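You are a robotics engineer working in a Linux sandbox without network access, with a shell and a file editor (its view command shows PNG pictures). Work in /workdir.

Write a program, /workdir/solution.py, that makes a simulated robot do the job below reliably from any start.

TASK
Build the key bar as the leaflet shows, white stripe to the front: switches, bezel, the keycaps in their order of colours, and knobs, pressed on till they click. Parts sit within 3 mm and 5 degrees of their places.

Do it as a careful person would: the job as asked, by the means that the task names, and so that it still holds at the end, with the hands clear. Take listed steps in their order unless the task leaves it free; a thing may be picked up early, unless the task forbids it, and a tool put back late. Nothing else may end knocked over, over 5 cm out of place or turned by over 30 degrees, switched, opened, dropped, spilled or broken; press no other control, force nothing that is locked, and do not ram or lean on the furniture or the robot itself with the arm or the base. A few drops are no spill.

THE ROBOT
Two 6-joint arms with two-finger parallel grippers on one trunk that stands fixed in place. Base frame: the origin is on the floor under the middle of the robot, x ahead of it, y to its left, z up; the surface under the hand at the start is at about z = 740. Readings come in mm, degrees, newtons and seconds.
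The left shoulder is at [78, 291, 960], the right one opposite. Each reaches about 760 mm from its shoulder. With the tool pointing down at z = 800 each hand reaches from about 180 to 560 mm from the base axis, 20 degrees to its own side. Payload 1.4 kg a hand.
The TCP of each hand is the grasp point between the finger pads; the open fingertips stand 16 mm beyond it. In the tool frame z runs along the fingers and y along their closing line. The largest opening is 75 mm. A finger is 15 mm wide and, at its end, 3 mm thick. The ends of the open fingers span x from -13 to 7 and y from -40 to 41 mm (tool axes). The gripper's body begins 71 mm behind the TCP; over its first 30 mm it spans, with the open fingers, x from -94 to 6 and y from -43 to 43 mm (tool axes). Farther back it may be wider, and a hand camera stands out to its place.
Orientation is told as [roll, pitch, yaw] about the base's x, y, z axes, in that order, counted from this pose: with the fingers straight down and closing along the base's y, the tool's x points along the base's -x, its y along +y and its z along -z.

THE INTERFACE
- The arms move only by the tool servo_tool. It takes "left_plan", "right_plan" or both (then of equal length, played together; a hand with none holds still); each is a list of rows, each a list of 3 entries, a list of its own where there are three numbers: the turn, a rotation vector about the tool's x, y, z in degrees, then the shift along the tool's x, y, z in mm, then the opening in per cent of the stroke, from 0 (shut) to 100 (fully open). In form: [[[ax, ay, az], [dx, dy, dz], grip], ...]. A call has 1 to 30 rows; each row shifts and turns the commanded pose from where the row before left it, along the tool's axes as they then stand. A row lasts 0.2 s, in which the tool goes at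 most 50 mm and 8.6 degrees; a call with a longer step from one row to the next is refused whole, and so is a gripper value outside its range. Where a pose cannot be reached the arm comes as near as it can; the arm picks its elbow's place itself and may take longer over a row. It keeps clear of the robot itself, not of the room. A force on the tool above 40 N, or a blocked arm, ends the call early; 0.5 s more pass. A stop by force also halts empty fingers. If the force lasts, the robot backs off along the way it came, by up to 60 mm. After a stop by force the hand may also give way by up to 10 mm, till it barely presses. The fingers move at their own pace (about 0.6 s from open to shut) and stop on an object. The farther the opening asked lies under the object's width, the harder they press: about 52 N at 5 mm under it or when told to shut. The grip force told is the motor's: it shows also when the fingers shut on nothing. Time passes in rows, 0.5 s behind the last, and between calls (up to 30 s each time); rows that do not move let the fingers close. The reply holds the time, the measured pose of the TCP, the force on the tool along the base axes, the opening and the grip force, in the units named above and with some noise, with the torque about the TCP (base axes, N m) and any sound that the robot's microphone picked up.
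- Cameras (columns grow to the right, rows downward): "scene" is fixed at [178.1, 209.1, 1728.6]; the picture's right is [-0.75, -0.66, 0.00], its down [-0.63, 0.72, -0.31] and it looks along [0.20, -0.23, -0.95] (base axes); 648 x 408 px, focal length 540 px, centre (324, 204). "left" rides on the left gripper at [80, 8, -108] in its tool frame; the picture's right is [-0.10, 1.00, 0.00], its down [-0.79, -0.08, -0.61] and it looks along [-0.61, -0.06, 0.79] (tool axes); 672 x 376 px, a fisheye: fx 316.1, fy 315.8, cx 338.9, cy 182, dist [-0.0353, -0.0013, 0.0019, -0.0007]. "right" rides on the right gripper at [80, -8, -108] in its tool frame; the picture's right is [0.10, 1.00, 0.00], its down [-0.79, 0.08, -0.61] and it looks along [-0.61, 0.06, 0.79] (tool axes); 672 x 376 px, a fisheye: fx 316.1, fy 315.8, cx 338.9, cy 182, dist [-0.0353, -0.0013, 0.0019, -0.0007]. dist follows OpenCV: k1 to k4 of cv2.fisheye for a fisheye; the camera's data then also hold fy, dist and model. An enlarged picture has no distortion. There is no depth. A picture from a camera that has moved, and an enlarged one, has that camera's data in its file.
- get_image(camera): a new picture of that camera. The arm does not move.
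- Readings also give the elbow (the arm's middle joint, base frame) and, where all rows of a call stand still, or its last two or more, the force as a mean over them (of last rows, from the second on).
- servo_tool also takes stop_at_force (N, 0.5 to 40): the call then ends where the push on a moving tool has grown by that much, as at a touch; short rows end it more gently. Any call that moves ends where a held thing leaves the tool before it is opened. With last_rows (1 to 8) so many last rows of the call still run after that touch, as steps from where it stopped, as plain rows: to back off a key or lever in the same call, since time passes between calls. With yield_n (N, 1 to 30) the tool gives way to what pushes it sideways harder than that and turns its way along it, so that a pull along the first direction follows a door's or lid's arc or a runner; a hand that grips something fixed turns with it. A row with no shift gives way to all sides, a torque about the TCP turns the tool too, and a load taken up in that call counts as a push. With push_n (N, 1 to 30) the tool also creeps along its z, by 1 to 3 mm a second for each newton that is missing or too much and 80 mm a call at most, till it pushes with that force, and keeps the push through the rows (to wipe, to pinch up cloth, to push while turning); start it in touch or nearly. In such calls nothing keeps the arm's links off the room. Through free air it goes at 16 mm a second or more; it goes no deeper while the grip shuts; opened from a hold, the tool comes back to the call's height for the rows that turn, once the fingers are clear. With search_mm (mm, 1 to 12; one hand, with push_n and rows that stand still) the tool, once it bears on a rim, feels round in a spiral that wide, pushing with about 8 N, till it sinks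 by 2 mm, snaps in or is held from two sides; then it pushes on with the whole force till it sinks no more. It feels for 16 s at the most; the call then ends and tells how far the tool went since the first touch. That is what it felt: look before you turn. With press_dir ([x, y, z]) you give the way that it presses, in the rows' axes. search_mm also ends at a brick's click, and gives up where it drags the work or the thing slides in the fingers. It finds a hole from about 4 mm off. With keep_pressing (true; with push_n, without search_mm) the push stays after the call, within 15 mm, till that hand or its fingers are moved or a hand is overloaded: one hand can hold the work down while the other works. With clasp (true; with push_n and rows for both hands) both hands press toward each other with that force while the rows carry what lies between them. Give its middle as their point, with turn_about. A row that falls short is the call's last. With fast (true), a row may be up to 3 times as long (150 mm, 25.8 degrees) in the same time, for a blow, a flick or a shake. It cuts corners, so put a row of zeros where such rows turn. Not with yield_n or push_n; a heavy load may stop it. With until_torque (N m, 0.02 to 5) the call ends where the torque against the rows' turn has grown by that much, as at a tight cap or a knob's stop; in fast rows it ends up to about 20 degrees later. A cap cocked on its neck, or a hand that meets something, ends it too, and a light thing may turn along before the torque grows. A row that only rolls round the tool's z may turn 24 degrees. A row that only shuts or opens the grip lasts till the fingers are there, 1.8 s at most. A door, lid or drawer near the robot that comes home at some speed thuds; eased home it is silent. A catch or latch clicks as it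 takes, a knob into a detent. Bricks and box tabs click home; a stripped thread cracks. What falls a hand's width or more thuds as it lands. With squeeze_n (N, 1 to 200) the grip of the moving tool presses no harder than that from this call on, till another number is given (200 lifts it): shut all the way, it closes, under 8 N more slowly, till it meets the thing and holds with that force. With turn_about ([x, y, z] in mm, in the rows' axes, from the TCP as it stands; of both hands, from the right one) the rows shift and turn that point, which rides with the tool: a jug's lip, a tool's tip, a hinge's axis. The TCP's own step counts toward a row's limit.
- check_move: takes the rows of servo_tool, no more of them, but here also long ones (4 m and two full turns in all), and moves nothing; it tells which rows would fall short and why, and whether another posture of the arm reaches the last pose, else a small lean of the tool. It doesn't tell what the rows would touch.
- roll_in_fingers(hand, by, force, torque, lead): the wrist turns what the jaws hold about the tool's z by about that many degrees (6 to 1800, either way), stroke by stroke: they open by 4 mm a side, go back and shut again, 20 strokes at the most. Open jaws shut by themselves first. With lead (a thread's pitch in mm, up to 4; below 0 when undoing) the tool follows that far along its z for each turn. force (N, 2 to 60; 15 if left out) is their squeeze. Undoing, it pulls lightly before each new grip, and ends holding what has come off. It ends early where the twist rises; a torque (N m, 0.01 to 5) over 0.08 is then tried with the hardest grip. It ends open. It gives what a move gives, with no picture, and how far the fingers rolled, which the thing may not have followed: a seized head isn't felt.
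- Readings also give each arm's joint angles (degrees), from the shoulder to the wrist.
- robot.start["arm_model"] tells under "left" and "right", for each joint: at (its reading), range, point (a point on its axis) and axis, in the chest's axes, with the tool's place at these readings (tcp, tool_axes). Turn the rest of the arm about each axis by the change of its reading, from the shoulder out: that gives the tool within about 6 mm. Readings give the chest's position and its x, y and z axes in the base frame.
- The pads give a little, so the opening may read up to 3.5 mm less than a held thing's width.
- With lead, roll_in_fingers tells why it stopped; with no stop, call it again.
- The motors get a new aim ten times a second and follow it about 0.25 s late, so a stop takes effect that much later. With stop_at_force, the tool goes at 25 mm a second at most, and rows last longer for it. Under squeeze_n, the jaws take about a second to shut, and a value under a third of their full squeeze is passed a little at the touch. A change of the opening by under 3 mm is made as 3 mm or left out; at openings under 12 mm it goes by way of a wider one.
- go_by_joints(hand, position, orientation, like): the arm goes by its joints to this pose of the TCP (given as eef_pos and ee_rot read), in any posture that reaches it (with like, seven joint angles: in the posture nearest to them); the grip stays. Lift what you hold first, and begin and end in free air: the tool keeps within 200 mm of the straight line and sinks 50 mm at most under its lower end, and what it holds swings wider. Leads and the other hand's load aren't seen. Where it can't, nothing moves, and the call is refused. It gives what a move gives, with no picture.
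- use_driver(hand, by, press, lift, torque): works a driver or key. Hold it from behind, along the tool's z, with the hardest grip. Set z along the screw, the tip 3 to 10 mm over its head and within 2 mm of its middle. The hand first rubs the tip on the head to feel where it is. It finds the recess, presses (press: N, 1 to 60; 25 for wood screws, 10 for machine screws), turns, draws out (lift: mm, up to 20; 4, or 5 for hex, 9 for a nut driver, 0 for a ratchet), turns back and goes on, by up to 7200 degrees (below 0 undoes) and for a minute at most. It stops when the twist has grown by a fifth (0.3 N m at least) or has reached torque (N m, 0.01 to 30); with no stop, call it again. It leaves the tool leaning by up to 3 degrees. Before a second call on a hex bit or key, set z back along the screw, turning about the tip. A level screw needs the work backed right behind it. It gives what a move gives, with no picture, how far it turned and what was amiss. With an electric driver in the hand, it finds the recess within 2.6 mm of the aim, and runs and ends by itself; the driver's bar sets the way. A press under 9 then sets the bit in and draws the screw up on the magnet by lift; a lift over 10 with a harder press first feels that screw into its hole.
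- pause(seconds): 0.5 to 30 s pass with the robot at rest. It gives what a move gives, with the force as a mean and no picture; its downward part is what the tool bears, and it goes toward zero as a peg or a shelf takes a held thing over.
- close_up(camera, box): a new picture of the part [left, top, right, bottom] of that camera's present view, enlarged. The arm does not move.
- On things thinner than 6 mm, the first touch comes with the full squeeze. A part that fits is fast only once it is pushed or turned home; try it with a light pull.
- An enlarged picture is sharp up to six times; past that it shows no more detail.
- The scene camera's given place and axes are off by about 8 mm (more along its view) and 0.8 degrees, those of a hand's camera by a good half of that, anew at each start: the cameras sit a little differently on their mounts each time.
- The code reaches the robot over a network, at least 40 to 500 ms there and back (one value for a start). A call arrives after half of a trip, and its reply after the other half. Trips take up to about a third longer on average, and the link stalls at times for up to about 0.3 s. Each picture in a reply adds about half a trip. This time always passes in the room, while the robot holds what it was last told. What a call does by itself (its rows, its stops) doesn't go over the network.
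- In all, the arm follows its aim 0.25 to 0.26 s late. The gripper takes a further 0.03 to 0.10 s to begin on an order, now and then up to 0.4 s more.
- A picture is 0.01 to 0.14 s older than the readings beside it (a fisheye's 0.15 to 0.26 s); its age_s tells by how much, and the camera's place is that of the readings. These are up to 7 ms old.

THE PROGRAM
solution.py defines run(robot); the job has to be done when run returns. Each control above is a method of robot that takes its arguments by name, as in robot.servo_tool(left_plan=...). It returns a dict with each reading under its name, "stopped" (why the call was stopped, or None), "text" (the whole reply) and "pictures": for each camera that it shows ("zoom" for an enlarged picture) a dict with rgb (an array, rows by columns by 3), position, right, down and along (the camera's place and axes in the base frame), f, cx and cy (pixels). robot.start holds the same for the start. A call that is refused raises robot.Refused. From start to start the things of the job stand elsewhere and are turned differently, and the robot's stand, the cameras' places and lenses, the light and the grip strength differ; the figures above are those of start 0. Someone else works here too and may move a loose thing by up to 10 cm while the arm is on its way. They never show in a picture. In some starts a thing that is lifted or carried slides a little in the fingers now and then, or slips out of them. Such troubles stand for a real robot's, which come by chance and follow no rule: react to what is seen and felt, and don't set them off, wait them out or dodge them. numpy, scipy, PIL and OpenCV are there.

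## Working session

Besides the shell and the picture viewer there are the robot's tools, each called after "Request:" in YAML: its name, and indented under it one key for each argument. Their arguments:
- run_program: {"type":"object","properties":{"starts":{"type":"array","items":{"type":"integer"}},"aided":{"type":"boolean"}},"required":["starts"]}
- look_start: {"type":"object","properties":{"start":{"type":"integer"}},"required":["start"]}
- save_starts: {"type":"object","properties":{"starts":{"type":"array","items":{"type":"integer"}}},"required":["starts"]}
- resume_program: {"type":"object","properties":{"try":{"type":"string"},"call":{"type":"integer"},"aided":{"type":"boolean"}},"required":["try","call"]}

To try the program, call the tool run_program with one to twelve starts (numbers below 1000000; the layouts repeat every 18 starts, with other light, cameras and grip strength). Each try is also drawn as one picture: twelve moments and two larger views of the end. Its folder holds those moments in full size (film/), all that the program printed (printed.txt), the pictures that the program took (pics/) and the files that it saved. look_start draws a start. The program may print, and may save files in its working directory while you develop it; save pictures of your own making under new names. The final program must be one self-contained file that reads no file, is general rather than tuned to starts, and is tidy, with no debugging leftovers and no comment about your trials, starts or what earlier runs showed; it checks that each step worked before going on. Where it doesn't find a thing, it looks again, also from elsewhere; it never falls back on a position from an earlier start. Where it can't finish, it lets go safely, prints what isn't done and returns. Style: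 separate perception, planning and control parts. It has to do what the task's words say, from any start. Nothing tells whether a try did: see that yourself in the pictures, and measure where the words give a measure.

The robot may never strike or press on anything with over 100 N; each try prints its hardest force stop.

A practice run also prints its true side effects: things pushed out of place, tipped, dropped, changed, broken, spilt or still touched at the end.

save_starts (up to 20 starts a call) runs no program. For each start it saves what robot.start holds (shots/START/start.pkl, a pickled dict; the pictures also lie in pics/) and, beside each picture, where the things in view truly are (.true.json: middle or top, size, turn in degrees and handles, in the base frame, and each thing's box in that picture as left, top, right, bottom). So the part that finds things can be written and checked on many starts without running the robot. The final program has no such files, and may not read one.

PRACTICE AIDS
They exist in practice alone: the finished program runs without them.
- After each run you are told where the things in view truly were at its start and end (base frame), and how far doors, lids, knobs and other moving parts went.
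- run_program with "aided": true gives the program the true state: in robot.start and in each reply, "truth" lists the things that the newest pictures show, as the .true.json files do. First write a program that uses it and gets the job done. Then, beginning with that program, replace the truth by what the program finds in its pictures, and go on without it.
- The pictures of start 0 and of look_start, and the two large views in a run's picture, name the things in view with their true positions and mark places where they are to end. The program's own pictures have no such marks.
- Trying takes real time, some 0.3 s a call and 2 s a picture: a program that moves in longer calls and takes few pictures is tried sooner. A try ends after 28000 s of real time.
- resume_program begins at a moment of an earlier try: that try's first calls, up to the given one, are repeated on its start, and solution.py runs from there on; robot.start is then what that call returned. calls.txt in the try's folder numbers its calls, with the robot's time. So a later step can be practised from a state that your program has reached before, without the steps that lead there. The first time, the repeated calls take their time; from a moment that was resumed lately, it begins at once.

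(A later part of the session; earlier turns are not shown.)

```bash
cd /workdir && wc -l src/*.py && cat src/a_geometry.py src/b_kit.py
```

```text
   144 src/a_geometry.py
   229 src/b_kit.py
   236 src/c_vision.py
   149 src/d_topview.py
   363 src/e_things.py
   178 src/f_kinematics.py
   309 src/g_planner.py
   206 src/h_hand.py
   498 src/i_job.py
  2312 total
"""Builds the key bar: six switches, the bezel, six keycaps in their order of colours, and two knobs.

Perception finds the parts by their colour and fits their known edges to the hand cameras' pictures.
Planning chooses where the case is to lie, and for each part a hand, a grip and, if need be, a place
to set it down and take it anew. Control lands each part on its seat by sight and presses it home.
"""
from collections import defaultdict
from contextlib import suppress
from dataclasses import dataclass, field, replace

import cv2
import numpy as np
from scipy.optimize import least_squares
from scipy.spatial import ConvexHull
from scipy.spatial.transform import Rotation


class Setback(Exception):
    """A step did not work; it may be tried again."""


class Bump(Setback):
    """The arm was stopped by force."""


class Replan(Setback):
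    """A thing lies otherwise than was planned for, but it is known where."""


# ======================================================================================
# Geometry (mm and degrees; a pose is a 4 x 4 matrix)
# ======================================================================================

UP = np.array([0.0, 0.0, 1.0])
POINTING_DOWN = np.diag([-1.0, 1.0, -1.0, 1.0])


def norm(vector):
    return float(np.linalg.norm(vector))


def unit(vector):
    return np.asarray(vector, float) / max(norm(vector), 1e-12)


def wrapped(angle, period=360.0):
    return (angle + period / 2) % period - period / 2


def bearing(vector):
    return float(np.degrees(np.arctan2(vector[1], vector[0])))


def rotation(vector):
    """The rotation matrix of a rotation vector."""
    return cv2.Rodrigues(np.radians(np.asarray(vector, float)))[0]


def rotation_vector(matrix):
    return Rotation.from_matrix(matrix[..., :3, :3]).as_rotvec(degrees=True)


def from_axes(axes):
    """The rotation matrix nearest to these three axes."""
    return Rotation.from_matrix(np.array(axes, float).T).as_matrix()


def make_pose(position=(0, 0, 0), turned=(0, 0, 0)):
    """A pose from a position and a rotation vector or matrix."""
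    pose = np.eye(4)
    pose[:3, :3] = turned if np.ndim(turned) == 2 else rotation(turned)
    pose[:3, 3] = position
    return pose


def shift(x=0.0, y=0.0, z=0.0):
    return make_pose((x, y, z))


def turn(x=0.0, y=0.0, z=0.0):
    return make_pose(turned=(x, y, z))


def inverse(pose):
    return make_pose(-pose[:3, :3].T @ pose[:3, 3], pose[:3, :3].T)


def carry(pose, points):
    """Points of the pose's own frame, told in the outer frame."""
    return np.asarray(points, float) @ pose[:3, :3].T + pose[:3, 3]


def carry_each(poses, points):
    """The same for an array of poses: one row of points for each."""
    return points @ poses[:, :3, :3].transpose(0, 2, 1) + poses[:, None, :3, 3]


def own_step(first, second):
    """Shift and turn from the first pose to the second, in the first one's axes."""
    step = inverse(first) @ second
    return np.r_[step[:3, 3], rotation_vector(step)]


def outer_step(first, second):
    """Shift and turn from the first pose to the second, in the outer axes."""
    turned = second[..., :3, :3] @ np.swapaxes(first[..., :3, :3], -1, -2)
    return np.concatenate([second[..., :3, 3] - first[..., :3, 3], rotation_vector(turned)], -1)


def moved(pose, step):
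    """The pose after a step in the outer axes."""
    return make_pose(pose[:3, 3] + step[:3], rotation(step[3:]) @ pose[:3, :3])


def heading(pose):
    return bearing(pose[:3, 0])


def tilt_of(pose):
    return float(np.degrees(np.arccos(np.clip(pose[2, 2], -1, 1))))


def levelled(pose):
    return make_pose(pose[:3, 3], (0, 0, heading(pose)))


def rectangle(length, width, z, x=0.0):
    return np.array([(x + a * length / 2, b * width / 2, z) for a, b in ((-1, -1), (1, -1), (1, 1), (-1, 1))])


def circle(radius, z, x=0.0, count=20):
    angles = np.arange(count) * 2 * np.pi / count
    return np.c_[x + radius * np.cos(angles), radius * np.sin(angles), np.full(count, z)]


def rounded_square(width, radius, z):
    angles = np.radians([quarter + angle for quarter in (0, 90, 180, 270) for angle in (0.01, 30, 60, 89.99)])
    arcs = np.c_[np.cos(angles), np.sin(angles)]
    return np.c_[np.sign(arcs) * (width / 2 - radius) + radius * arcs, np.full(len(arcs), z)]


def lattice(*lines):
    """All points whose coordinates come from these lists."""
    return np.stack(np.meshgrid(*lines, indexing="ij"), -1).reshape(-1, len(lines)).astype(float)
# ======================================================================================
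# The kit: the parts' shapes, grips and seats, and the gripper's shape
# ======================================================================================

TABLE, HOLDER = 740.0, 752.6
BAR_LENGTH, BAR_WIDTH, CASE_HEIGHT = 204.0, 48.0, 20.0
PITCH = 19.05
SOCKETS = (np.arange(6) - 2.5) * PITCH
SHAFTS = (-80.0, 80.0)
STRIPE_TO_FRONT = -90.0
ANY_CHANGE = (0, 0, 0)
CAP_CUES = dict(red=(0.1, -1, -0.4), orange=(0, -0.7, -0.7), yellow=(-0.1, 0, -1),
                green=(0.1, 1, -0.3), blue=(0.1, -0.2, 1), white=(-0.35, 0.3, 1))


class Shape:
    """Edges to look for, each with a cue (the change of Lab colour from inside to outside),
    and convex solids that hide what lies behind them."""

    def __init__(self):
        self.lines, self.outlined, self.solids = [], [], []

    def add_line(self, points, cue, closed=True, facing=None):
        """A line of fixed edges; with facing, it shows only from that side."""
        points = np.asarray(points, float)
        starts, ends = (points, np.roll(points, -1, 0)) if closed else (points[:-1], points[1:])
        self.lines.append((starts, ends, unit(cue), facing))
        return self

    def add_body(self, vertices, cue=None, solid=True):
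        """A convex body; with a cue, its outline against the background is looked for."""
        vertices = np.vstack(vertices)
        if cue is not None:
            self.outlined.append((vertices, unit(cue)))
        if solid:
            self.solids.append((vertices, np.unique(ConvexHull(vertices).equations.round(3), axis=0)))
        return self

    def add_shape(self, other, pose):
        axes = pose[:3, :3]
        self.lines += [(carry(pose, starts), carry(pose, ends), cue, None if facing is None else axes @ facing)
                       for starts, ends, cue, facing in other.lines]
        self.outlined += [(carry(pose, vertices), cue) for vertices, cue in other.outlined]
        self.solids += [(carry(pose, vertices), planes @ inverse(pose)) for vertices, planes in other.solids]
        return self

    @property
    def corners(self):
        return np.vstack([vertices for vertices, _ in self.solids])

    @property
    def middle(self):
        return (self.corners.min(0) + self.corners.max(0)) / 2

    def edges_seen_from(self, eye):
        edges = [(starts, ends, cue) for starts, ends, cue, facing in self.lines
                 if facing is None or (eye - starts[0]) @ facing > 0]
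        for vertices, cue in self.outlined:
            along = unit(vertices.mean(0) - eye)
            right = unit(np.cross(along, np.eye(3)[np.argmin(np.abs(along))]))
            local = (vertices - eye) @ np.array([right, np.cross(along, right), along]).T
            flat = (1000 * local[:, :2] / np.maximum(local[:, 2:], 1.0)).astype(np.float32)
            outline = vertices[cv2.convexHull(flat, clockwise=True, returnPoints=False)[:, 0]]
            edges.append((outline, np.roll(outline, -1, 0), cue))
        return (np.vstack([starts for starts, _, _ in edges]), np.vstack([ends for _, ends, _ in edges]),
                np.vstack([np.tile(cue, (len(starts), 1)) for starts, _, cue in edges]))


def case_shape(covered):
    """Origin: the middle of the top; the stripe is on the side at -y. Covered by the bezel, its top does not show."""
    shape = Shape().add_body([rectangle(BAR_LENGTH, BAR_WIDTH, z) for z in (-CASE_HEIGHT, 0)])
    for x in SHAFTS:
        shape.add_body([circle(2.96, 0, x), circle(2.96, 16.2, x), circle(2.16, 17, x)], ANY_CHANGE)
    if not covered:
        shape.add_line(rectangle(BAR_LENGTH, BAR_WIDTH, 0), (0, 0, 1))
        for x in SOCKETS:
            shape.add_line(rectangle(14.33, 14.33, 0, x), (0.7, 0.6, -0.4))
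    return shape


def bezel_shape():
    """Origin: the middle of the underside."""
    faces = (0, 5.3)
    shape = Shape().add_body([rectangle(BAR_LENGTH, BAR_WIDTH, z) for z in faces], (0.3, -1, -0.2), solid=False)
    shape.add_line(rectangle(117.2, 20.5, 5.3), ANY_CHANGE)
    for x in SHAFTS:
        shape.add_line(circle(3.4, 6, x), (0.8, 0.3, 0.4))
    for side in (-1, 1):
        shape.add_body([rectangle(43.4, BAR_WIDTH, z, side * 80.3) for z in faces])
        shape.add_body([rectangle(BAR_LENGTH, 13.75, z) + (0, side * 17.125, 0) for z in faces])
    return shape


def switch_shape(sunk):
    """Origin: under the middle of the flange. Sunk in a tray or socket, its base does not show."""
    housing = ((14.55, 0.86, 1.7), (14.55, 0.86, 5.8), (14.15, 0.66, 6.28), (13.15, 0.26, 6.48))
    base = ((12.6, 0.8, -4.6), (13.8, 0.8, -3.6), (13.8, 0.8, 0.3))
    shape = Shape().add_body([rounded_square(*level) for level in housing], (-0.7, 0.4, 0.5) if sunk else ANY_CHANGE)
    shape.add_body([rectangle(15.55, 15.55, z) for z in (0.3, 1.7)], (1, 0, 0))
    shape.add_line(rectangle(6.45, 6.45, 6.58), (0.7, -0.5, -0.5), facing=UP)
    shape.add_body([rectangle(*arm, z) for arm in ((4, 1.2), (1.2, 4)) for z in (6.48, 10)])
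    return shape if sunk else shape.add_body([rounded_square(*level) for level in base], (1, 0, 0))


def cap_shape(cue):
    """Origin: the middle of the underside."""
    levels = ((18.12, 1.48, 0), (17.92, 1.48, 5.14), (17.15, 1.44, 9.25), (15.7, 1.41, 12.34), (14.16, 1.0, 13.21))
    return Shape().add_body([rounded_square(*level) for level in levels], cue)


def knob_shape():
    """Origin: the middle of the underside."""
    shape = Shape().add_body([circle(10.93, z, count=40) for z in (0, 15.9)], (1, 0, 0.3))
    return shape.add_line(circle(10.4, 16.4, count=40), (-1, 0, 0), facing=UP)


def gripper_shape(width):
    """In the tool's frame, with the fingers that far apart."""
    outline = [(-36.1, 0, -20), (-4, 0, 16), (7, 0, 16), (7, 2.4, 16.25), (7, 3, 15), (7, 7.65, -11), (7, 15.6, -30)]
    waist = [(7, 0, -11), (7, 7.65, -11), (-28, 0, -11), (-28, 7.65, -11)]
    tip = [(-4, 0, 16), (7, 0, 16), (7, 3, 16), (-4, 3, 16)]
    root = [(7, 0, -56), (7, 27, -56), (-85, 0, -45), (-85, 27, -56)]
    shape = Shape().add_body([rectangle(105, 150, z, -45) for z in (-56, -140)])
    for side in (-1, 1):
        edge, lower, upper = ((np.array(points) + (0, width / 2, 0)) * (1, side, 1)
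                              for points in (outline, tip + waist, waist + root))
        shape.add_line(edge[::-side], (1, 0, 0), closed=False).add_body([lower]).add_body([upper])
    return shape


def gripper_points(width):
    """Points on those parts of the fingers, the body and the camera that could touch something first."""
    depths = np.array([16, 12, 8, 3, -3, -11, -20, -30])
    backs, thicknesses = -4 - (16 - depths) * 0.89, np.interp(-depths, (-16, 11, 30), (3, 7.65, 15.6))
    finger = np.vstack([lattice(np.linspace(back, 7, 3), (width / 2, width / 2 + thickness), [depth])
                        for depth, back, thickness in zip(depths, backs, thicknesses)])
    body = lattice((-94, -75, -55), np.linspace(-45, 45, 7), [-65])
    camera = carry(shift(80, 0, -108) @ turn(y=-37.6), lattice((-12, 12), (-22, -8, 8, 22), (-24, 0)))
    return np.vstack([finger, finger * (1, -1, 1), body, camera])


@dataclass
class Hold:
    """A pair of faces to grip: where along x, at which turns about z, how wide, and between which heights.
    A final hold also serves to put the part in its place. The fingers open wider by the play."""
    x: float
    turns: tuple
    width: float
    heights: tuple
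    final: bool = True
    play: float = 13.0
    cost: float = 0.0


@dataclass(eq=False)
class Kind:
    """A kind of part.

    It looks the same after each period of a turn about z, and can also lie tipped by the given angles.
    Over its seat it comes to rest at the height `perch` if it misses, is safely in below `entry`, and waits
    to be pressed home at `proud`.
    """
    name: str
    shape: Shape
    period: float
    holds: list
    tipped: tuple = ()
    perch: float = 0.0
    entry: float = 0.0
    proud: float = 0.0
    sunk: Shape = None

    @property
    def long(self):
        return self.period == 180

    @property
    def round(self):
        return self.period < 90

    @property
    def askew(self):
        """Turns that cover the ways in which it can lie propped on something."""
        if self.long:
            return [turn(x=roll) for roll in (-30, -15, 15, 30)] + [turn(y=pitch) for pitch in (-7, 7)]
        spins = [0] if self.round else (-30, 0, 30)
        return [turn(y=tip) @ turn(z=spin) for tip in range(25, 170, 23) for spin in spins]

    def shape_on(self, support):
        return self.sunk if self.sunk and support > TABLE + 1 else self.shape


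QUARTERS = (0, 90, 180, 270)
CASE = Kind("case", case_shape(False), 180,
            [Hold(x, (0, 180), BAR_WIDTH, (-14, 0), x == 0, cost=abs(x) / 50) for x in (0, -25, 25)]
            + [Hold(x, (90, 270), 6, (3, 16), False, cost=0.5) for x in SHAFTS])
BEZEL = Kind("bezel", bezel_shape(), 180,
             [Hold(0, (0, 180), BAR_WIDTH, (1.5, 6))]
             + [Hold(x, (90, 270), 43.4, (0.8, 6), False, cost=0.5) for x in (-80.3, 80.3)],
             perch=17, entry=15, proud=1.2)
SWITCH = Kind("switch", switch_shape(False), 90, [Hold(0, QUARTERS, 14.55, (2.8, 6.5))], (78, 97, 143),
              perch=5, entry=3.6, proud=1.3, sunk=switch_shape(True))
KNOB = Kind("knob", knob_shape(), 15, [Hold(0, tuple(range(0, 360, 15)), 21.8, (5, 15))], (90, 180),
            perch=10.3, entry=8.5, proud=1.5)
CAPS = {colour: Kind(f"{colour} keycap", cap_shape(cue), 90, [Hold(0, QUARTERS, 18, (2.5, 8))], (95, 180),
                     perch=3.9, entry=3.0, proud=1.3) for colour, cue in CAP_CUES.items()}


@dataclass(eq=False)
class Seat:
    """The place of one part, in the case's frame."""
    kind: Kind
    pose: np.ndarray


# The leaflet's steps; with the stripe to the front, the keycaps run from left to right.
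SEATS = ([Seat(SWITCH, shift(x)) for x in SOCKETS] + [Seat(BEZEL, shift())]
         + [Seat(cap, shift(x, 0, 6.6)) for cap, x in zip(CAPS.values(), SOCKETS)]
         + [Seat(KNOB, shift(x, 0, 6.7)) for x in SHAFTS])


def bar_shape(seats):
    """The case with parts on these seats; a switch under its keycap does not show."""
    shape = case_shape(any(seat.kind is BEZEL for seat in seats))
    capped = [seat.pose[0, 3] for seat in seats if seat.kind in CAPS.values()]
    for seat in seats:
        if not (seat.kind is SWITCH and seat.pose[0, 3] in capped):
            shape.add_shape(seat.kind.sunk or seat.kind.shape, seat.pose)
    return shape
```

```bash
cd /workdir && cat src/i_job.py
```

```text
# ======================================================================================
# Control: looking over the table
# ======================================================================================

class Crew:
    """Both hands; one works while the other keeps out of the way."""

    # Stations: distance from the arm's base, swing inward, height, tilt outward, roll.
    PARK = (240, -15, 960, 0, 0)
    ROUNDS = ([(260, 15, 1000, 0, 0), (300, 38, 1000, 0, 30), (400, 32, 920, 10, -30),
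               (380, 26, 1000, 10, 0), (460, 14, 1000, 20, 0), (300, 2, 1000, 0, 30)],
              [(380, 50, 1000, 10, 30), (460, 22, 1000, 20, 30), (520, 2, 930, 28, 0),
               (380, -4, 1000, 10, 30), (220, -10, 1000, 0, 30)])

    def __init__(self, link):
        self.hands = [Hand(link, side) for side in ("left", "right")]
        self.afield, self.aligned, self.calibrated, self.surveys = set(self.hands), set(), False, 0
        self.random = np.random.default_rng(0)

    def park(self, but=None):
        for hand in self.hands:
            if hand in self.afield and hand is not but:
                hand.travel(hand.arm.station(*self.PARK))
                self.afield.remove(hand)

    def take(self, hand):
        self.park(but=hand)
        self.afield.add(hand)
        return hand

    def align_cameras(self):
        for hand in self.hands:
            for station in [None] + self.ROUNDS[0]:
                if station and hand not in self.aligned:
                    self.take(hand).opening = hand.STROKE
                    hand.travel(hand.arm.station(*station))
                if hand not in self.aligned and hand.align_camera():
                    self.aligned.add(hand)

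    def worth_a_look(self, hand, patch, wanted, views):
        """Whether the patch could be a wanted thing that has not been sighted often enough."""
        kind = patch.kinds[0]
        sighted = [sighting for view in views if view.hand is hand or self.calibrated for sighting in view.sightings
                   if sighting.thing.kind in patch.kinds and sighting.fit.support > 0.7
                   and norm(sighting.thing.middle[:2] - patch.pose[:2, 3]) < 20]
        if kind is CASE:
            return len(sighted) < (3 if self.calibrated else 5) or sum(abs(found.stripe) for found in sighted) < 1.8
        return len(sighted) < (2 if self.calibrated or kind is SWITCH else 3) and bool(set(patch.kinds) & set(wanted))

    def observe(self, hand, fitted, views, thorough):
        """Takes a whole view, and recognises its patches in enlarged ones."""
        view = View(hand, hand.read_joints, hand.look(), gripper_shape(hand.width))
        shot("view", view.picture, (), (), True, tool=hand.pose, width=hand.width)  #DEV
        wanted, zooms = [CASE] + [seat.kind for seat in SEATS if seat not in fitted], []
        for patch in TopView(view.picture, hand.blockers).candidates(BEZEL not in wanted, thorough):
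            if not self.worth_a_look(hand, patch, wanted, views):
                continue
            outline, long = carry(patch.pose, rectangle(*patch.size + 20, 0)), patch.kinds[0].long
            zoom = next((zoom for zoom in zooms if zoom.contains(zoom.project(outline)).all()), None)
            if zoom is None:
                zoom = hand.look(patch.pose[:3, 3], patch.size[0] + 60 if long else 130)
                zooms += [] if long else [zoom]
            found = recognise(zoom, patch, bar_shape(fitted), hand.blockers, self.calibrated)
            if found:
                thing, fit = found
                stripe = stripe_evidence(zoom, fit.pose, hand.blockers) if thing.kind is CASE else 0.0
                view.sightings.append(Sighting(thing, fit, inverse(hand.pose) @ fit.pose, stripe, view.picture))
        return view

    def read_stripe(self, bar, evidence):
        """Looks at the case from the side till it is clear where its stripe is, and turns its pose to agree."""
        for hand, station in side_views(self.hands, bar.pose)[self.surveys:50:12]:
            if abs(evidence) < 0.7:
                self.take(hand).opening = 0
                hand.travel(station)
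                picture = hand.look(bar.middle, 260)
                fit = find_again(picture, bar, hand.blockers, 14)
                shot("side", picture, [(bar.shape, fit.pose)], hand.blockers)  #DEV
                evidence += convincing(fit, CASE) * stripe_evidence(picture, fit.pose, hand.blockers)
        if abs(evidence) < 0.7:
            raise Setback("the case's stripe was not seen")
        bar.pose = bar.pose @ turn(z=180 * (evidence < 0))

    def survey(self, fitted, tried):
        """Looks from station after station till the case and all loose parts are found.
        Each later survey looks from somewhat elsewhere."""
        self.align_cameras()
        self.surveys += 1
        views, wanted = [], [seat.kind for seat in SEATS if seat not in fitted]
        for stations in self.ROUNDS:
            for hand in sorted(self.hands, key=lambda hand: hand not in self.afield):
                self.take(hand).opening = 0
                for station in stations:
                    elsewhere = self.random.uniform(-1, 0.5, 5) * (30, 8, 20, 0, 15) * (self.surveys > 1)
                    hand.travel(hand.arm.station(*station + elsewhere))
                    views.append(self.observe(hand, fitted, views, stations is self.ROUNDS[-1]))
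            if not self.calibrated:
                Calibration(self.hands, views).apply()
                self.calibrated = True
            scene = Scene(views, tried)
            log_scene(scene); save_scene(scene, self.hands)  #DEV
            found = [thing.kind for thing in scene.loose]
            if scene.bar and all(found.count(kind) >= wanted.count(kind) for kind in wanted):
                break
        if scene.bar is None:
            raise Setback("the case was not found")
        if scene.stripe < 0.7:
            self.read_stripe(scene.bar, scene.stripe)
        return scene


# ======================================================================================
# Control: handling one thing
# ======================================================================================

def locate(hand, scene, thing, point, radius, others=()):
    """Measures a thing that should lie within that radius of where it was last seen."""
    picture = hand.look(point, 230 if thing.kind.long else 56 + 2 * radius)
    near = [other for other in scene.things if other is not thing and norm(other.middle - point) < 160]
    blockers = hand.blockers + list(others) + [(other.shape, other.pose) for other in near]
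    fit = find_again(picture, thing, blockers, radius)
    log("   located", thing.kind.name, outer_step(thing.pose, fit.pose), round(fit.support, 2), round(fit.length))  #DEV
    shot("locate", picture, [(thing.shape, fit.pose)], blockers, fit.support < 0.7, guess=thing.pose, kind=thing.kind.name)  #DEV
    if not convincing(fit, thing.kind):
        raise Setback(f"the {thing.kind.name} is not where it was")
    thing.pose = fit.pose
    return picture


class Handling:
    """One thing in one hand, from taking it to letting it go; `held` is its pose in the tool's frame."""

    PUSHES = (8, 14, 20, 26, 31, 35)
    LANDINGS = 18

    def __init__(self, scene, thing, grip):
        self.scene, self.thing, self.grip = scene, thing, grip
        self.hand, self.kind = grip.hand, thing.kind
        self.held = self.expected = None
        self.farther, self.snaps = 0.0, grip.hand.link.snaps

    @property
    def snapped(self):
        return self.hand.link.snaps > self.snaps

    @property
    def holding(self):
        return self.held is not None and self.hand.width > 1.5 and not self.snapped

    @property
    def pose(self):
        return self.hand.pose @ self.held

    @property
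    def ray(self):
        """The line of sight to the held thing, in the tool's frame."""
        return unit(self.held[:3, 3] - self.hand.mount[:3, 3])

    def locate(self, radius):
        """Measures the loose thing round the place of the grip."""
        thing = self.thing
        return locate(self.hand, self.scene, thing, thing.middle + thing.frame[:3, 0] * self.grip.hold.x, radius)

    def reach(self):
        """Brings the open fingers round the thing, guided by sight."""
        hand, thing, grip = self.hand, self.thing, self.grip
        hand.opening, planned = grip.opening, thing.frame @ grip.pose
        hand.travel(shift(z=32) @ planned)
        eye = self.locate(14).eye
        change = outer_step(planned, thing.frame @ grip.pose)
        if norm(change[:2]) > 11 or abs(change[5]) > 15 or hand.arm.room(thing.frame @ grip.pose) < -1:
            thing.pose = thing.resting_pose(eye)
            raise Replan(f"the {self.kind.name} cannot be taken as planned")
        beside, above = 2.3 if grip.final else 3.5, max(1.5, 0.45 * np.ptp(grip.hold.heights))
        for slack in np.linspace(1, 2, 8):
            hand.lower(thing.frame @ grip.pose, False)
            self.locate(3)
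            miss = outer_step(thing.frame @ grip.pose, hand.pose)
            log("   pick miss", miss)  #DEV
            if norm(miss[:2]) < beside * slack and -slack < miss[2] < min(1.5 * slack, above):
                return
        raise Setback(f"the fingers did not come round the {self.kind.name}")

    def lift(self):
        """Shuts the fingers, which squares the thing up between them, and lifts it."""
        hand, thing = self.hand, self.thing
        hand.set_opening(0, squeeze_n=45 if self.kind.long else 30)
        if abs(hand.width + 0.8 - self.grip.hold.width) > 2.3:
            raise Replan(f"the fingers shut at {hand.width:.1f} mm, not on the {self.kind.name}")
        x, _, z, _, lean, _ = own_step(hand.pose, thing.frame @ self.grip.pose)
        thing.shape = thing.shape if self.kind is CASE else self.kind.shape
        self.expected = make_pose((x, 0, z), (0, lean, 0)) @ inverse(thing.frame @ self.grip.pose) @ thing.pose
        if not thing.upright:
            self.expected = squared(thing.shape, self.expected)
        self.held, hand.cargo = self.expected, carry(self.expected, thing.shape.corners)
        hand.load = 3.3 if self.kind is CASE else 0.0
        hand.hoist(32)
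        self.check_hold()

    def check_hold(self, others=()):
        """Measures how the thing sits in the fingers, and gives the picture."""
        hand = self.hand
        if hand.width < self.grip.hold.width - 4:
            raise Setback(f"the {self.kind.name} has slipped from the fingers")
        picture = hand.look(carry(hand.pose, (0, 0, 16)), 240 if self.kind.long else 70)
        fit, slid = find_in_hand(picture, self.thing.shape, hand.pose, self.expected, hand.blockers + list(others))
        log("   held", own_step(self.expected, inverse(hand.pose) @ fit.pose), round(fit.support, 2), round(fit.length), "SLID" * slid)  #DEV
        shot("held", picture, [(self.thing.shape, fit.pose)], hand.blockers, fit.support < 0.6 or slid, tool=hand.pose, held=self.expected, kind=self.kind.name)  #DEV
        if fit.support < 0.3:
            raise Setback(f"the {self.kind.name} does not sit in the fingers as it should")
        self.held = inverse(hand.pose) @ fit.pose
        if slid:
            self.expected, self.farther = self.held, 0.0
        self.held = shift(*self.ray * self.farther) @ self.held
        return picture

    def let_go(self):
        hand = self.hand
        self.held, hand.cargo, hand.load = None, hand.cargo[:0], 0.0
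        hand.set_opening(hand.opening or hand.width + 10)
        hand.rise(36)

    def land(self, goal):
        try:
            self.hand.lower(goal @ inverse(self.held), True, self.held[:3, 3])
        except Bump:
            self.hand.play([self.hand.joints])

    def set_down(self, goal):
        """Sets the thing down on the table and checks that it lies there."""
        hand, thing = self.hand, self.thing
        hand.travel(shift(z=30) @ goal @ inverse(self.held))
        self.check_hold()
        for allowed in (4, 4, 5, 6, 8, 10):
            self.land(goal)
            self.check_hold()
            miss = outer_step(goal, self.pose)
            log("   set down", miss, hand.push)  #DEV
            if norm(miss[:2]) < allowed and miss[2] < 0.6 * allowed + 1.6:
                break
        else:
            self.scene.avoid(carry(goal, thing.shape.corners))
            raise Setback(f"the {self.kind.name} did not come down on the table")
        if hand.push < 3:
            hand.press([3 + hand.load], self.held[:3, 3])
        log("   touch down", outer_step(goal, self.pose), hand.push)  #DEV
        thing.pose, thing.support = self.pose, TABLE
        if tilt_of(goal) < 30:
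            thing.pose = shift(*thing.middle[:2], TABLE) @ turn(z=heading(thing.frame)) @ lying(thing.shape)
        self.let_go()
        eye = self.locate(14).eye
        thing.pose = thing.resting_pose(eye)

    def sight(self, place):
        """How far the held part is beside and above its place on the bar."""
        bar = self.scene.bar
        picture = self.check_hold([(bar.shape, bar.pose)])
        fit = follow_bar(picture, bar.shape, bar.pose, self.hand.blockers + [(self.thing.shape, self.pose)])
        if fit.support > 0.5:
            bar.pose = fit.pose
        log("   bar", round(fit.support, 2), round(fit.length), "SIGHT", outer_step(place, inverse(bar.pose) @ self.pose), "F", self.hand.push)  #DEV
        shot("sight", picture, [(self.thing.shape, self.pose), (bar.shape, fit.pose)], self.hand.blockers)  #DEV
        return miss_of(self.kind, place, inverse(bar.pose) @ self.pose)

    def feel_distance(self, place, height):
        """A picture hardly tells how far away a small part is; a part that rests at its perch does."""
        gap = height - self.kind.perch
        if not self.kind.long and -1 < gap < 2.5:
            step = np.clip(self.farther - 0.7 * gap / (self.hand.pose[:3, :3] @ self.ray)[2], -3, 4) - self.farther
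            self.held, self.farther = shift(*self.ray * step) @ self.held, self.farther + step
            log("   farther", round(self.farther, 2))  #DEV
        return miss_of(self.kind, place, inverse(self.scene.bar.pose) @ self.pose)

    def try_at(self, place, aim):
        """Lands the part that far beside its place and presses it if it is in; tells whether it is home.
        One that rests between the entry and the perch is first helped down the lead-in by a light push."""
        hand, kind = self.hand, self.kind
        self.land(self.scene.bar.pose @ shift(*aim, kind.entry - 2) @ place)
        if not self.snapped:
            aside, height = self.sight(place)
            if aside < 1.8 and kind.entry <= height < kind.perch - 0.2:
                hand.press(self.PUSHES[:1], self.held[:3, 3])
                height = 0.0 if self.snapped else self.sight(place)[1]
        if not self.snapped:
            aside, height = self.feel_distance(place, height)
            if aside > 2.2 or height > kind.entry:
                return False
            hand.press(self.PUSHES[:1] if kind is BEZEL else self.PUSHES, self.held[:3, 3], height - kind.proud)
        return self.snapped or self.sight(place)[1] < kind.proud + 1.2 and kind is BEZEL

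    def fit_on(self, place):
        """Lands the part on its place in the bar's frame till it is home, and lets it go."""
        hand, bar, seeker = self.hand, self.scene.bar, Seeker()
        hand.travel(bar.pose @ shift(0, -58 * self.kind.long, 42) @ place @ inverse(self.held))
        locate(hand, self.scene, bar, carry(bar.pose, place[:3, 3]), 10, [(self.thing.shape, self.pose)])
        self.sight(place)
        for _ in range(self.LANDINGS):
            if self.try_at(place, seeker.aim):
                return self.let_go()
            seeker.missed_at(outer_step(place, inverse(bar.pose) @ self.pose)[:2])
            log("   aim", seeker.aim)  #DEV
        raise Setback(f"the {self.kind.name} did not go on")


# ======================================================================================
# Control: the job
# ======================================================================================

class Job:
    """Fills the seats in the leaflet's order; after a setback it looks over the table again.

    `tried` holds, for each seat that a part was brought to, how many snaps had been heard till then.
    """

    SETBACKS_PER_STEP = 8

    def __init__(self, robot):
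        self.link = Link(robot)
        self.crew = Crew(self.link)
        self.scene = self.planner = self.handling = None
        self.fitted, self.tried, self.failed_grips, self.in_doubt = [], {}, [], True

    @property
    def remaining(self):
        return [seat for seat in SEATS if seat not in self.fitted]

    def take(self, thing, grip):
        self.crew.take(grip.hand)
        log("TAKE", thing.kind.name, P(thing.pose), grip.hand.side, "x", grip.hold.x, "tilt", grip.tilt, "joints", grip.hand.arm.joints_for(thing.frame @ grip.pose))  #DEV
        self.handling = Handling(self.scene, thing, grip)
        self.failed_grips.append(thing.frame @ grip.pose)
        self.handling.reach()
        self.handling.lift()
        self.failed_grips.pop()
        return self.handling

    def make_room(self, thing):
        """Sets aside a neighbour that keeps the fingers from the thing."""
        other = self.planner.hindrance(thing)
        if other:
            move = self.planner.move_aside(other, self.scene.bar.pose)
            self.take(other, move.grip).set_down(move.goal)
            raise Replan(f"the {other.kind.name} had to make way for the {thing.kind.name}")

    def fetch(self, thing, place):
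        """Takes the thing in a grip that can put it in the place, if need be after setting it down elsewhere."""
        for enough in (Planner.REGRIP, 20, 20, 20, 20, np.inf):
            self.make_room(thing)
            move = self.planner.move_for(thing, place, enough)
            log("PLAN", round(move.cost, 1), "last" if move.last else "stage", P(move.goal))  #DEV
            handling = self.take(thing, move.grip)
            if move.last:
                return handling, move.goal
            handling.set_down(move.goal)
        raise Setback(f"the {thing.kind.name} could not be taken in the right way")

    def arrange_case(self):
        """Lays the case with its stripe to the front where the hands can work on it."""
        bar, spot = self.scene.bar, self.planner.work_spot(self.remaining)
        if spot is None:
            return
        for thing, blocked in self.planner.in_the_way(spot[None]).items():
            if blocked[0]:
                move = self.planner.move_aside(thing, spot)
                self.take(thing, move.grip).set_down(move.goal)
        handling, goal = self.fetch(bar, spot)
        handling.set_down(goal)
        if not faces_front(bar.pose) or norm(bar.pose[:2, 3] - spot[:2, 3]) > 12:
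            raise Setback("the case does not lie as it should")

    def inspect(self, hand, seat):
        """How high over the seat its part lies; None if it is not there."""
        bar = self.scene.bar
        middle = carry(bar.pose @ seat.pose, seat.kind.shape.middle)
        picture = hand.look(middle, 240 if seat.kind.long else 80)
        rest = bar_shape([other for other in self.fitted if other is not seat])
        return height_on_seat(picture, seat, rest, bar.pose, hand.blockers)

    def is_home(self, seat, height):
        """The bezel has to lie flat; any other part has to be there and to have snapped."""
        return height is not None and (height < 3.5 if seat.kind is BEZEL else self.link.snaps > self.tried[seat])

    def hover_over(self, seat):
        """Brings a hand with shut fingers over the seat; gives it, and its pose on top of the part."""
        bar = self.scene.bar
        place = seat.pose @ shift(68 * (seat.kind is BEZEL))
        hand, stance = self.planner.stance_over(bar.pose @ place, seat.kind.shape.corners[:, 2].max())
        self.crew.take(hand).opening = 0
        hand.travel(shift(z=36) @ bar.pose @ place @ stance)
        locate(hand, self.scene, bar, carry(bar.pose, place[:3, 3]), 10)
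        return hand, bar.pose @ place @ stance

    def push_home(self, seat):
        """Presses on a part that lies on the seat with shut fingers; tells whether it is home.
        One that will not go home counts as loose again."""
        hand, tool = self.hover_over(seat)
        height = self.inspect(hand, seat)
        if height is not None and not self.is_home(seat, height):
            with suppress(Bump):
                hand.lower(shift(z=height) @ tool, True)
            if self.link.snaps == self.tried[seat]:
                hand.press(Handling.PUSHES)
            hand.rise(36)
            height = self.inspect(hand, seat)
        if height is not None and not self.is_home(seat, height):
            self.scene.add_loose(seat, height)
        return self.is_home(seat, height)

    def install(self, seat):
        """Puts a part on the seat; tells whether it is home."""
        bar = self.scene.bar
        thing = self.planner.handiest(seat.kind, bar.pose @ seat.pose)
        handling, goal = self.fetch(thing, bar.pose @ seat.pose)
        self.tried[seat] = self.link.snaps
        handling.fit_on(inverse(bar.pose) @ goal)
        self.scene.loose.remove(thing)
        return self.is_home(seat, self.inspect(handling.hand, seat))

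    def fill(self, seat):
        log("SEAT", SEATS.index(seat), seat.kind.name, self.link.readings["time_s"])  #DEV
        if not (seat in self.tried and self.push_home(seat) or self.install(seat) or self.push_home(seat)):
            raise Setback(f"the {seat.kind.name} is not on its seat")
        self.fitted.append(seat)
        self.failed_grips.clear()
        self.scene.bar.shape = bar_shape(self.fitted)

    def check_bar(self):
        """Looks at the finished bar once more; a part that is not on its seat is to be fitted again."""
        for seat in SEATS[len(SOCKETS) + 1:]:
            if self.inspect(self.hover_over(seat)[0], seat) is None:
                self.fitted.remove(seat)
                raise Setback(f"the {seat.kind.name} is not on its seat")
        if not faces_front(self.scene.bar.pose):
            raise Setback("the bar has turned")

    def free_hands(self):
        """Sets down what is held, on a free spot or else right below, and lifts the hand clear."""
        handling, self.handling = self.handling, None
        if handling is None:
            return
        hand, thing = handling.hand, handling.thing
        for _ in range(3):
            with suppress(Setback):
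                if handling.holding:
                    hand.rise(30)
                    thing.pose = handling.pose
                    grip = replace(handling.grip, pose=inverse(thing.frame) @ hand.pose)
                    handling.set_down(self.planner.move_aside(thing, self.scene.bar.pose, [grip]).goal)
        with suppress(Bump):
            if handling.holding:
                hand.rise(TABLE - 3 - carry(hand.pose, hand.cargo)[:, 2].min(), 5, stop_at_force=8)
        handling.let_go()

    def look_over_table(self):
        """If the case is not found as it was last known, the part last tried may be on it after all."""
        tried = list(self.tried)
        try:
            return self.crew.survey(self.fitted, tried)
        except Setback:
            if len(tried) == len(self.fitted):
                raise
            return self.crew.survey(tried, tried)

    def work(self):
        if self.in_doubt:
            self.scene = self.look_over_table()
            self.planner = Planner(self.crew.hands, self.scene, self.failed_grips)
        self.arrange_case()
        for seat in self.remaining:
            self.fill(seat)
        self.check_bar()

    def carry_out(self):
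        """Works till the bar is built or one step has failed too often; tells whether it is built."""
        setbacks = [0] * (len(SEATS) + 1)
        while max(setbacks) < self.SETBACKS_PER_STEP:
            try:
                self.work()
                return True
            except Exception as trouble:
                print(f"Setback: {trouble}.")
                log("SETBACK", trouble); log_trouble(trouble)  #DEV
                setbacks[len(self.fitted)] += 1
                self.in_doubt = not isinstance(trouble, Replan) or setbacks[len(self.fitted)] % 3 == 0
            with suppress(Exception):
                self.free_hands()
        return False


def run(robot):
    job = Job(robot)
    built = job.carry_out()
    with suppress(Setback):
        job.crew.park()
    if built:
        print("The key bar is built.")
    else:
        print("Not done:", ", ".join(seat.kind.name for seat in job.remaining) or "the last check of the bar")
```

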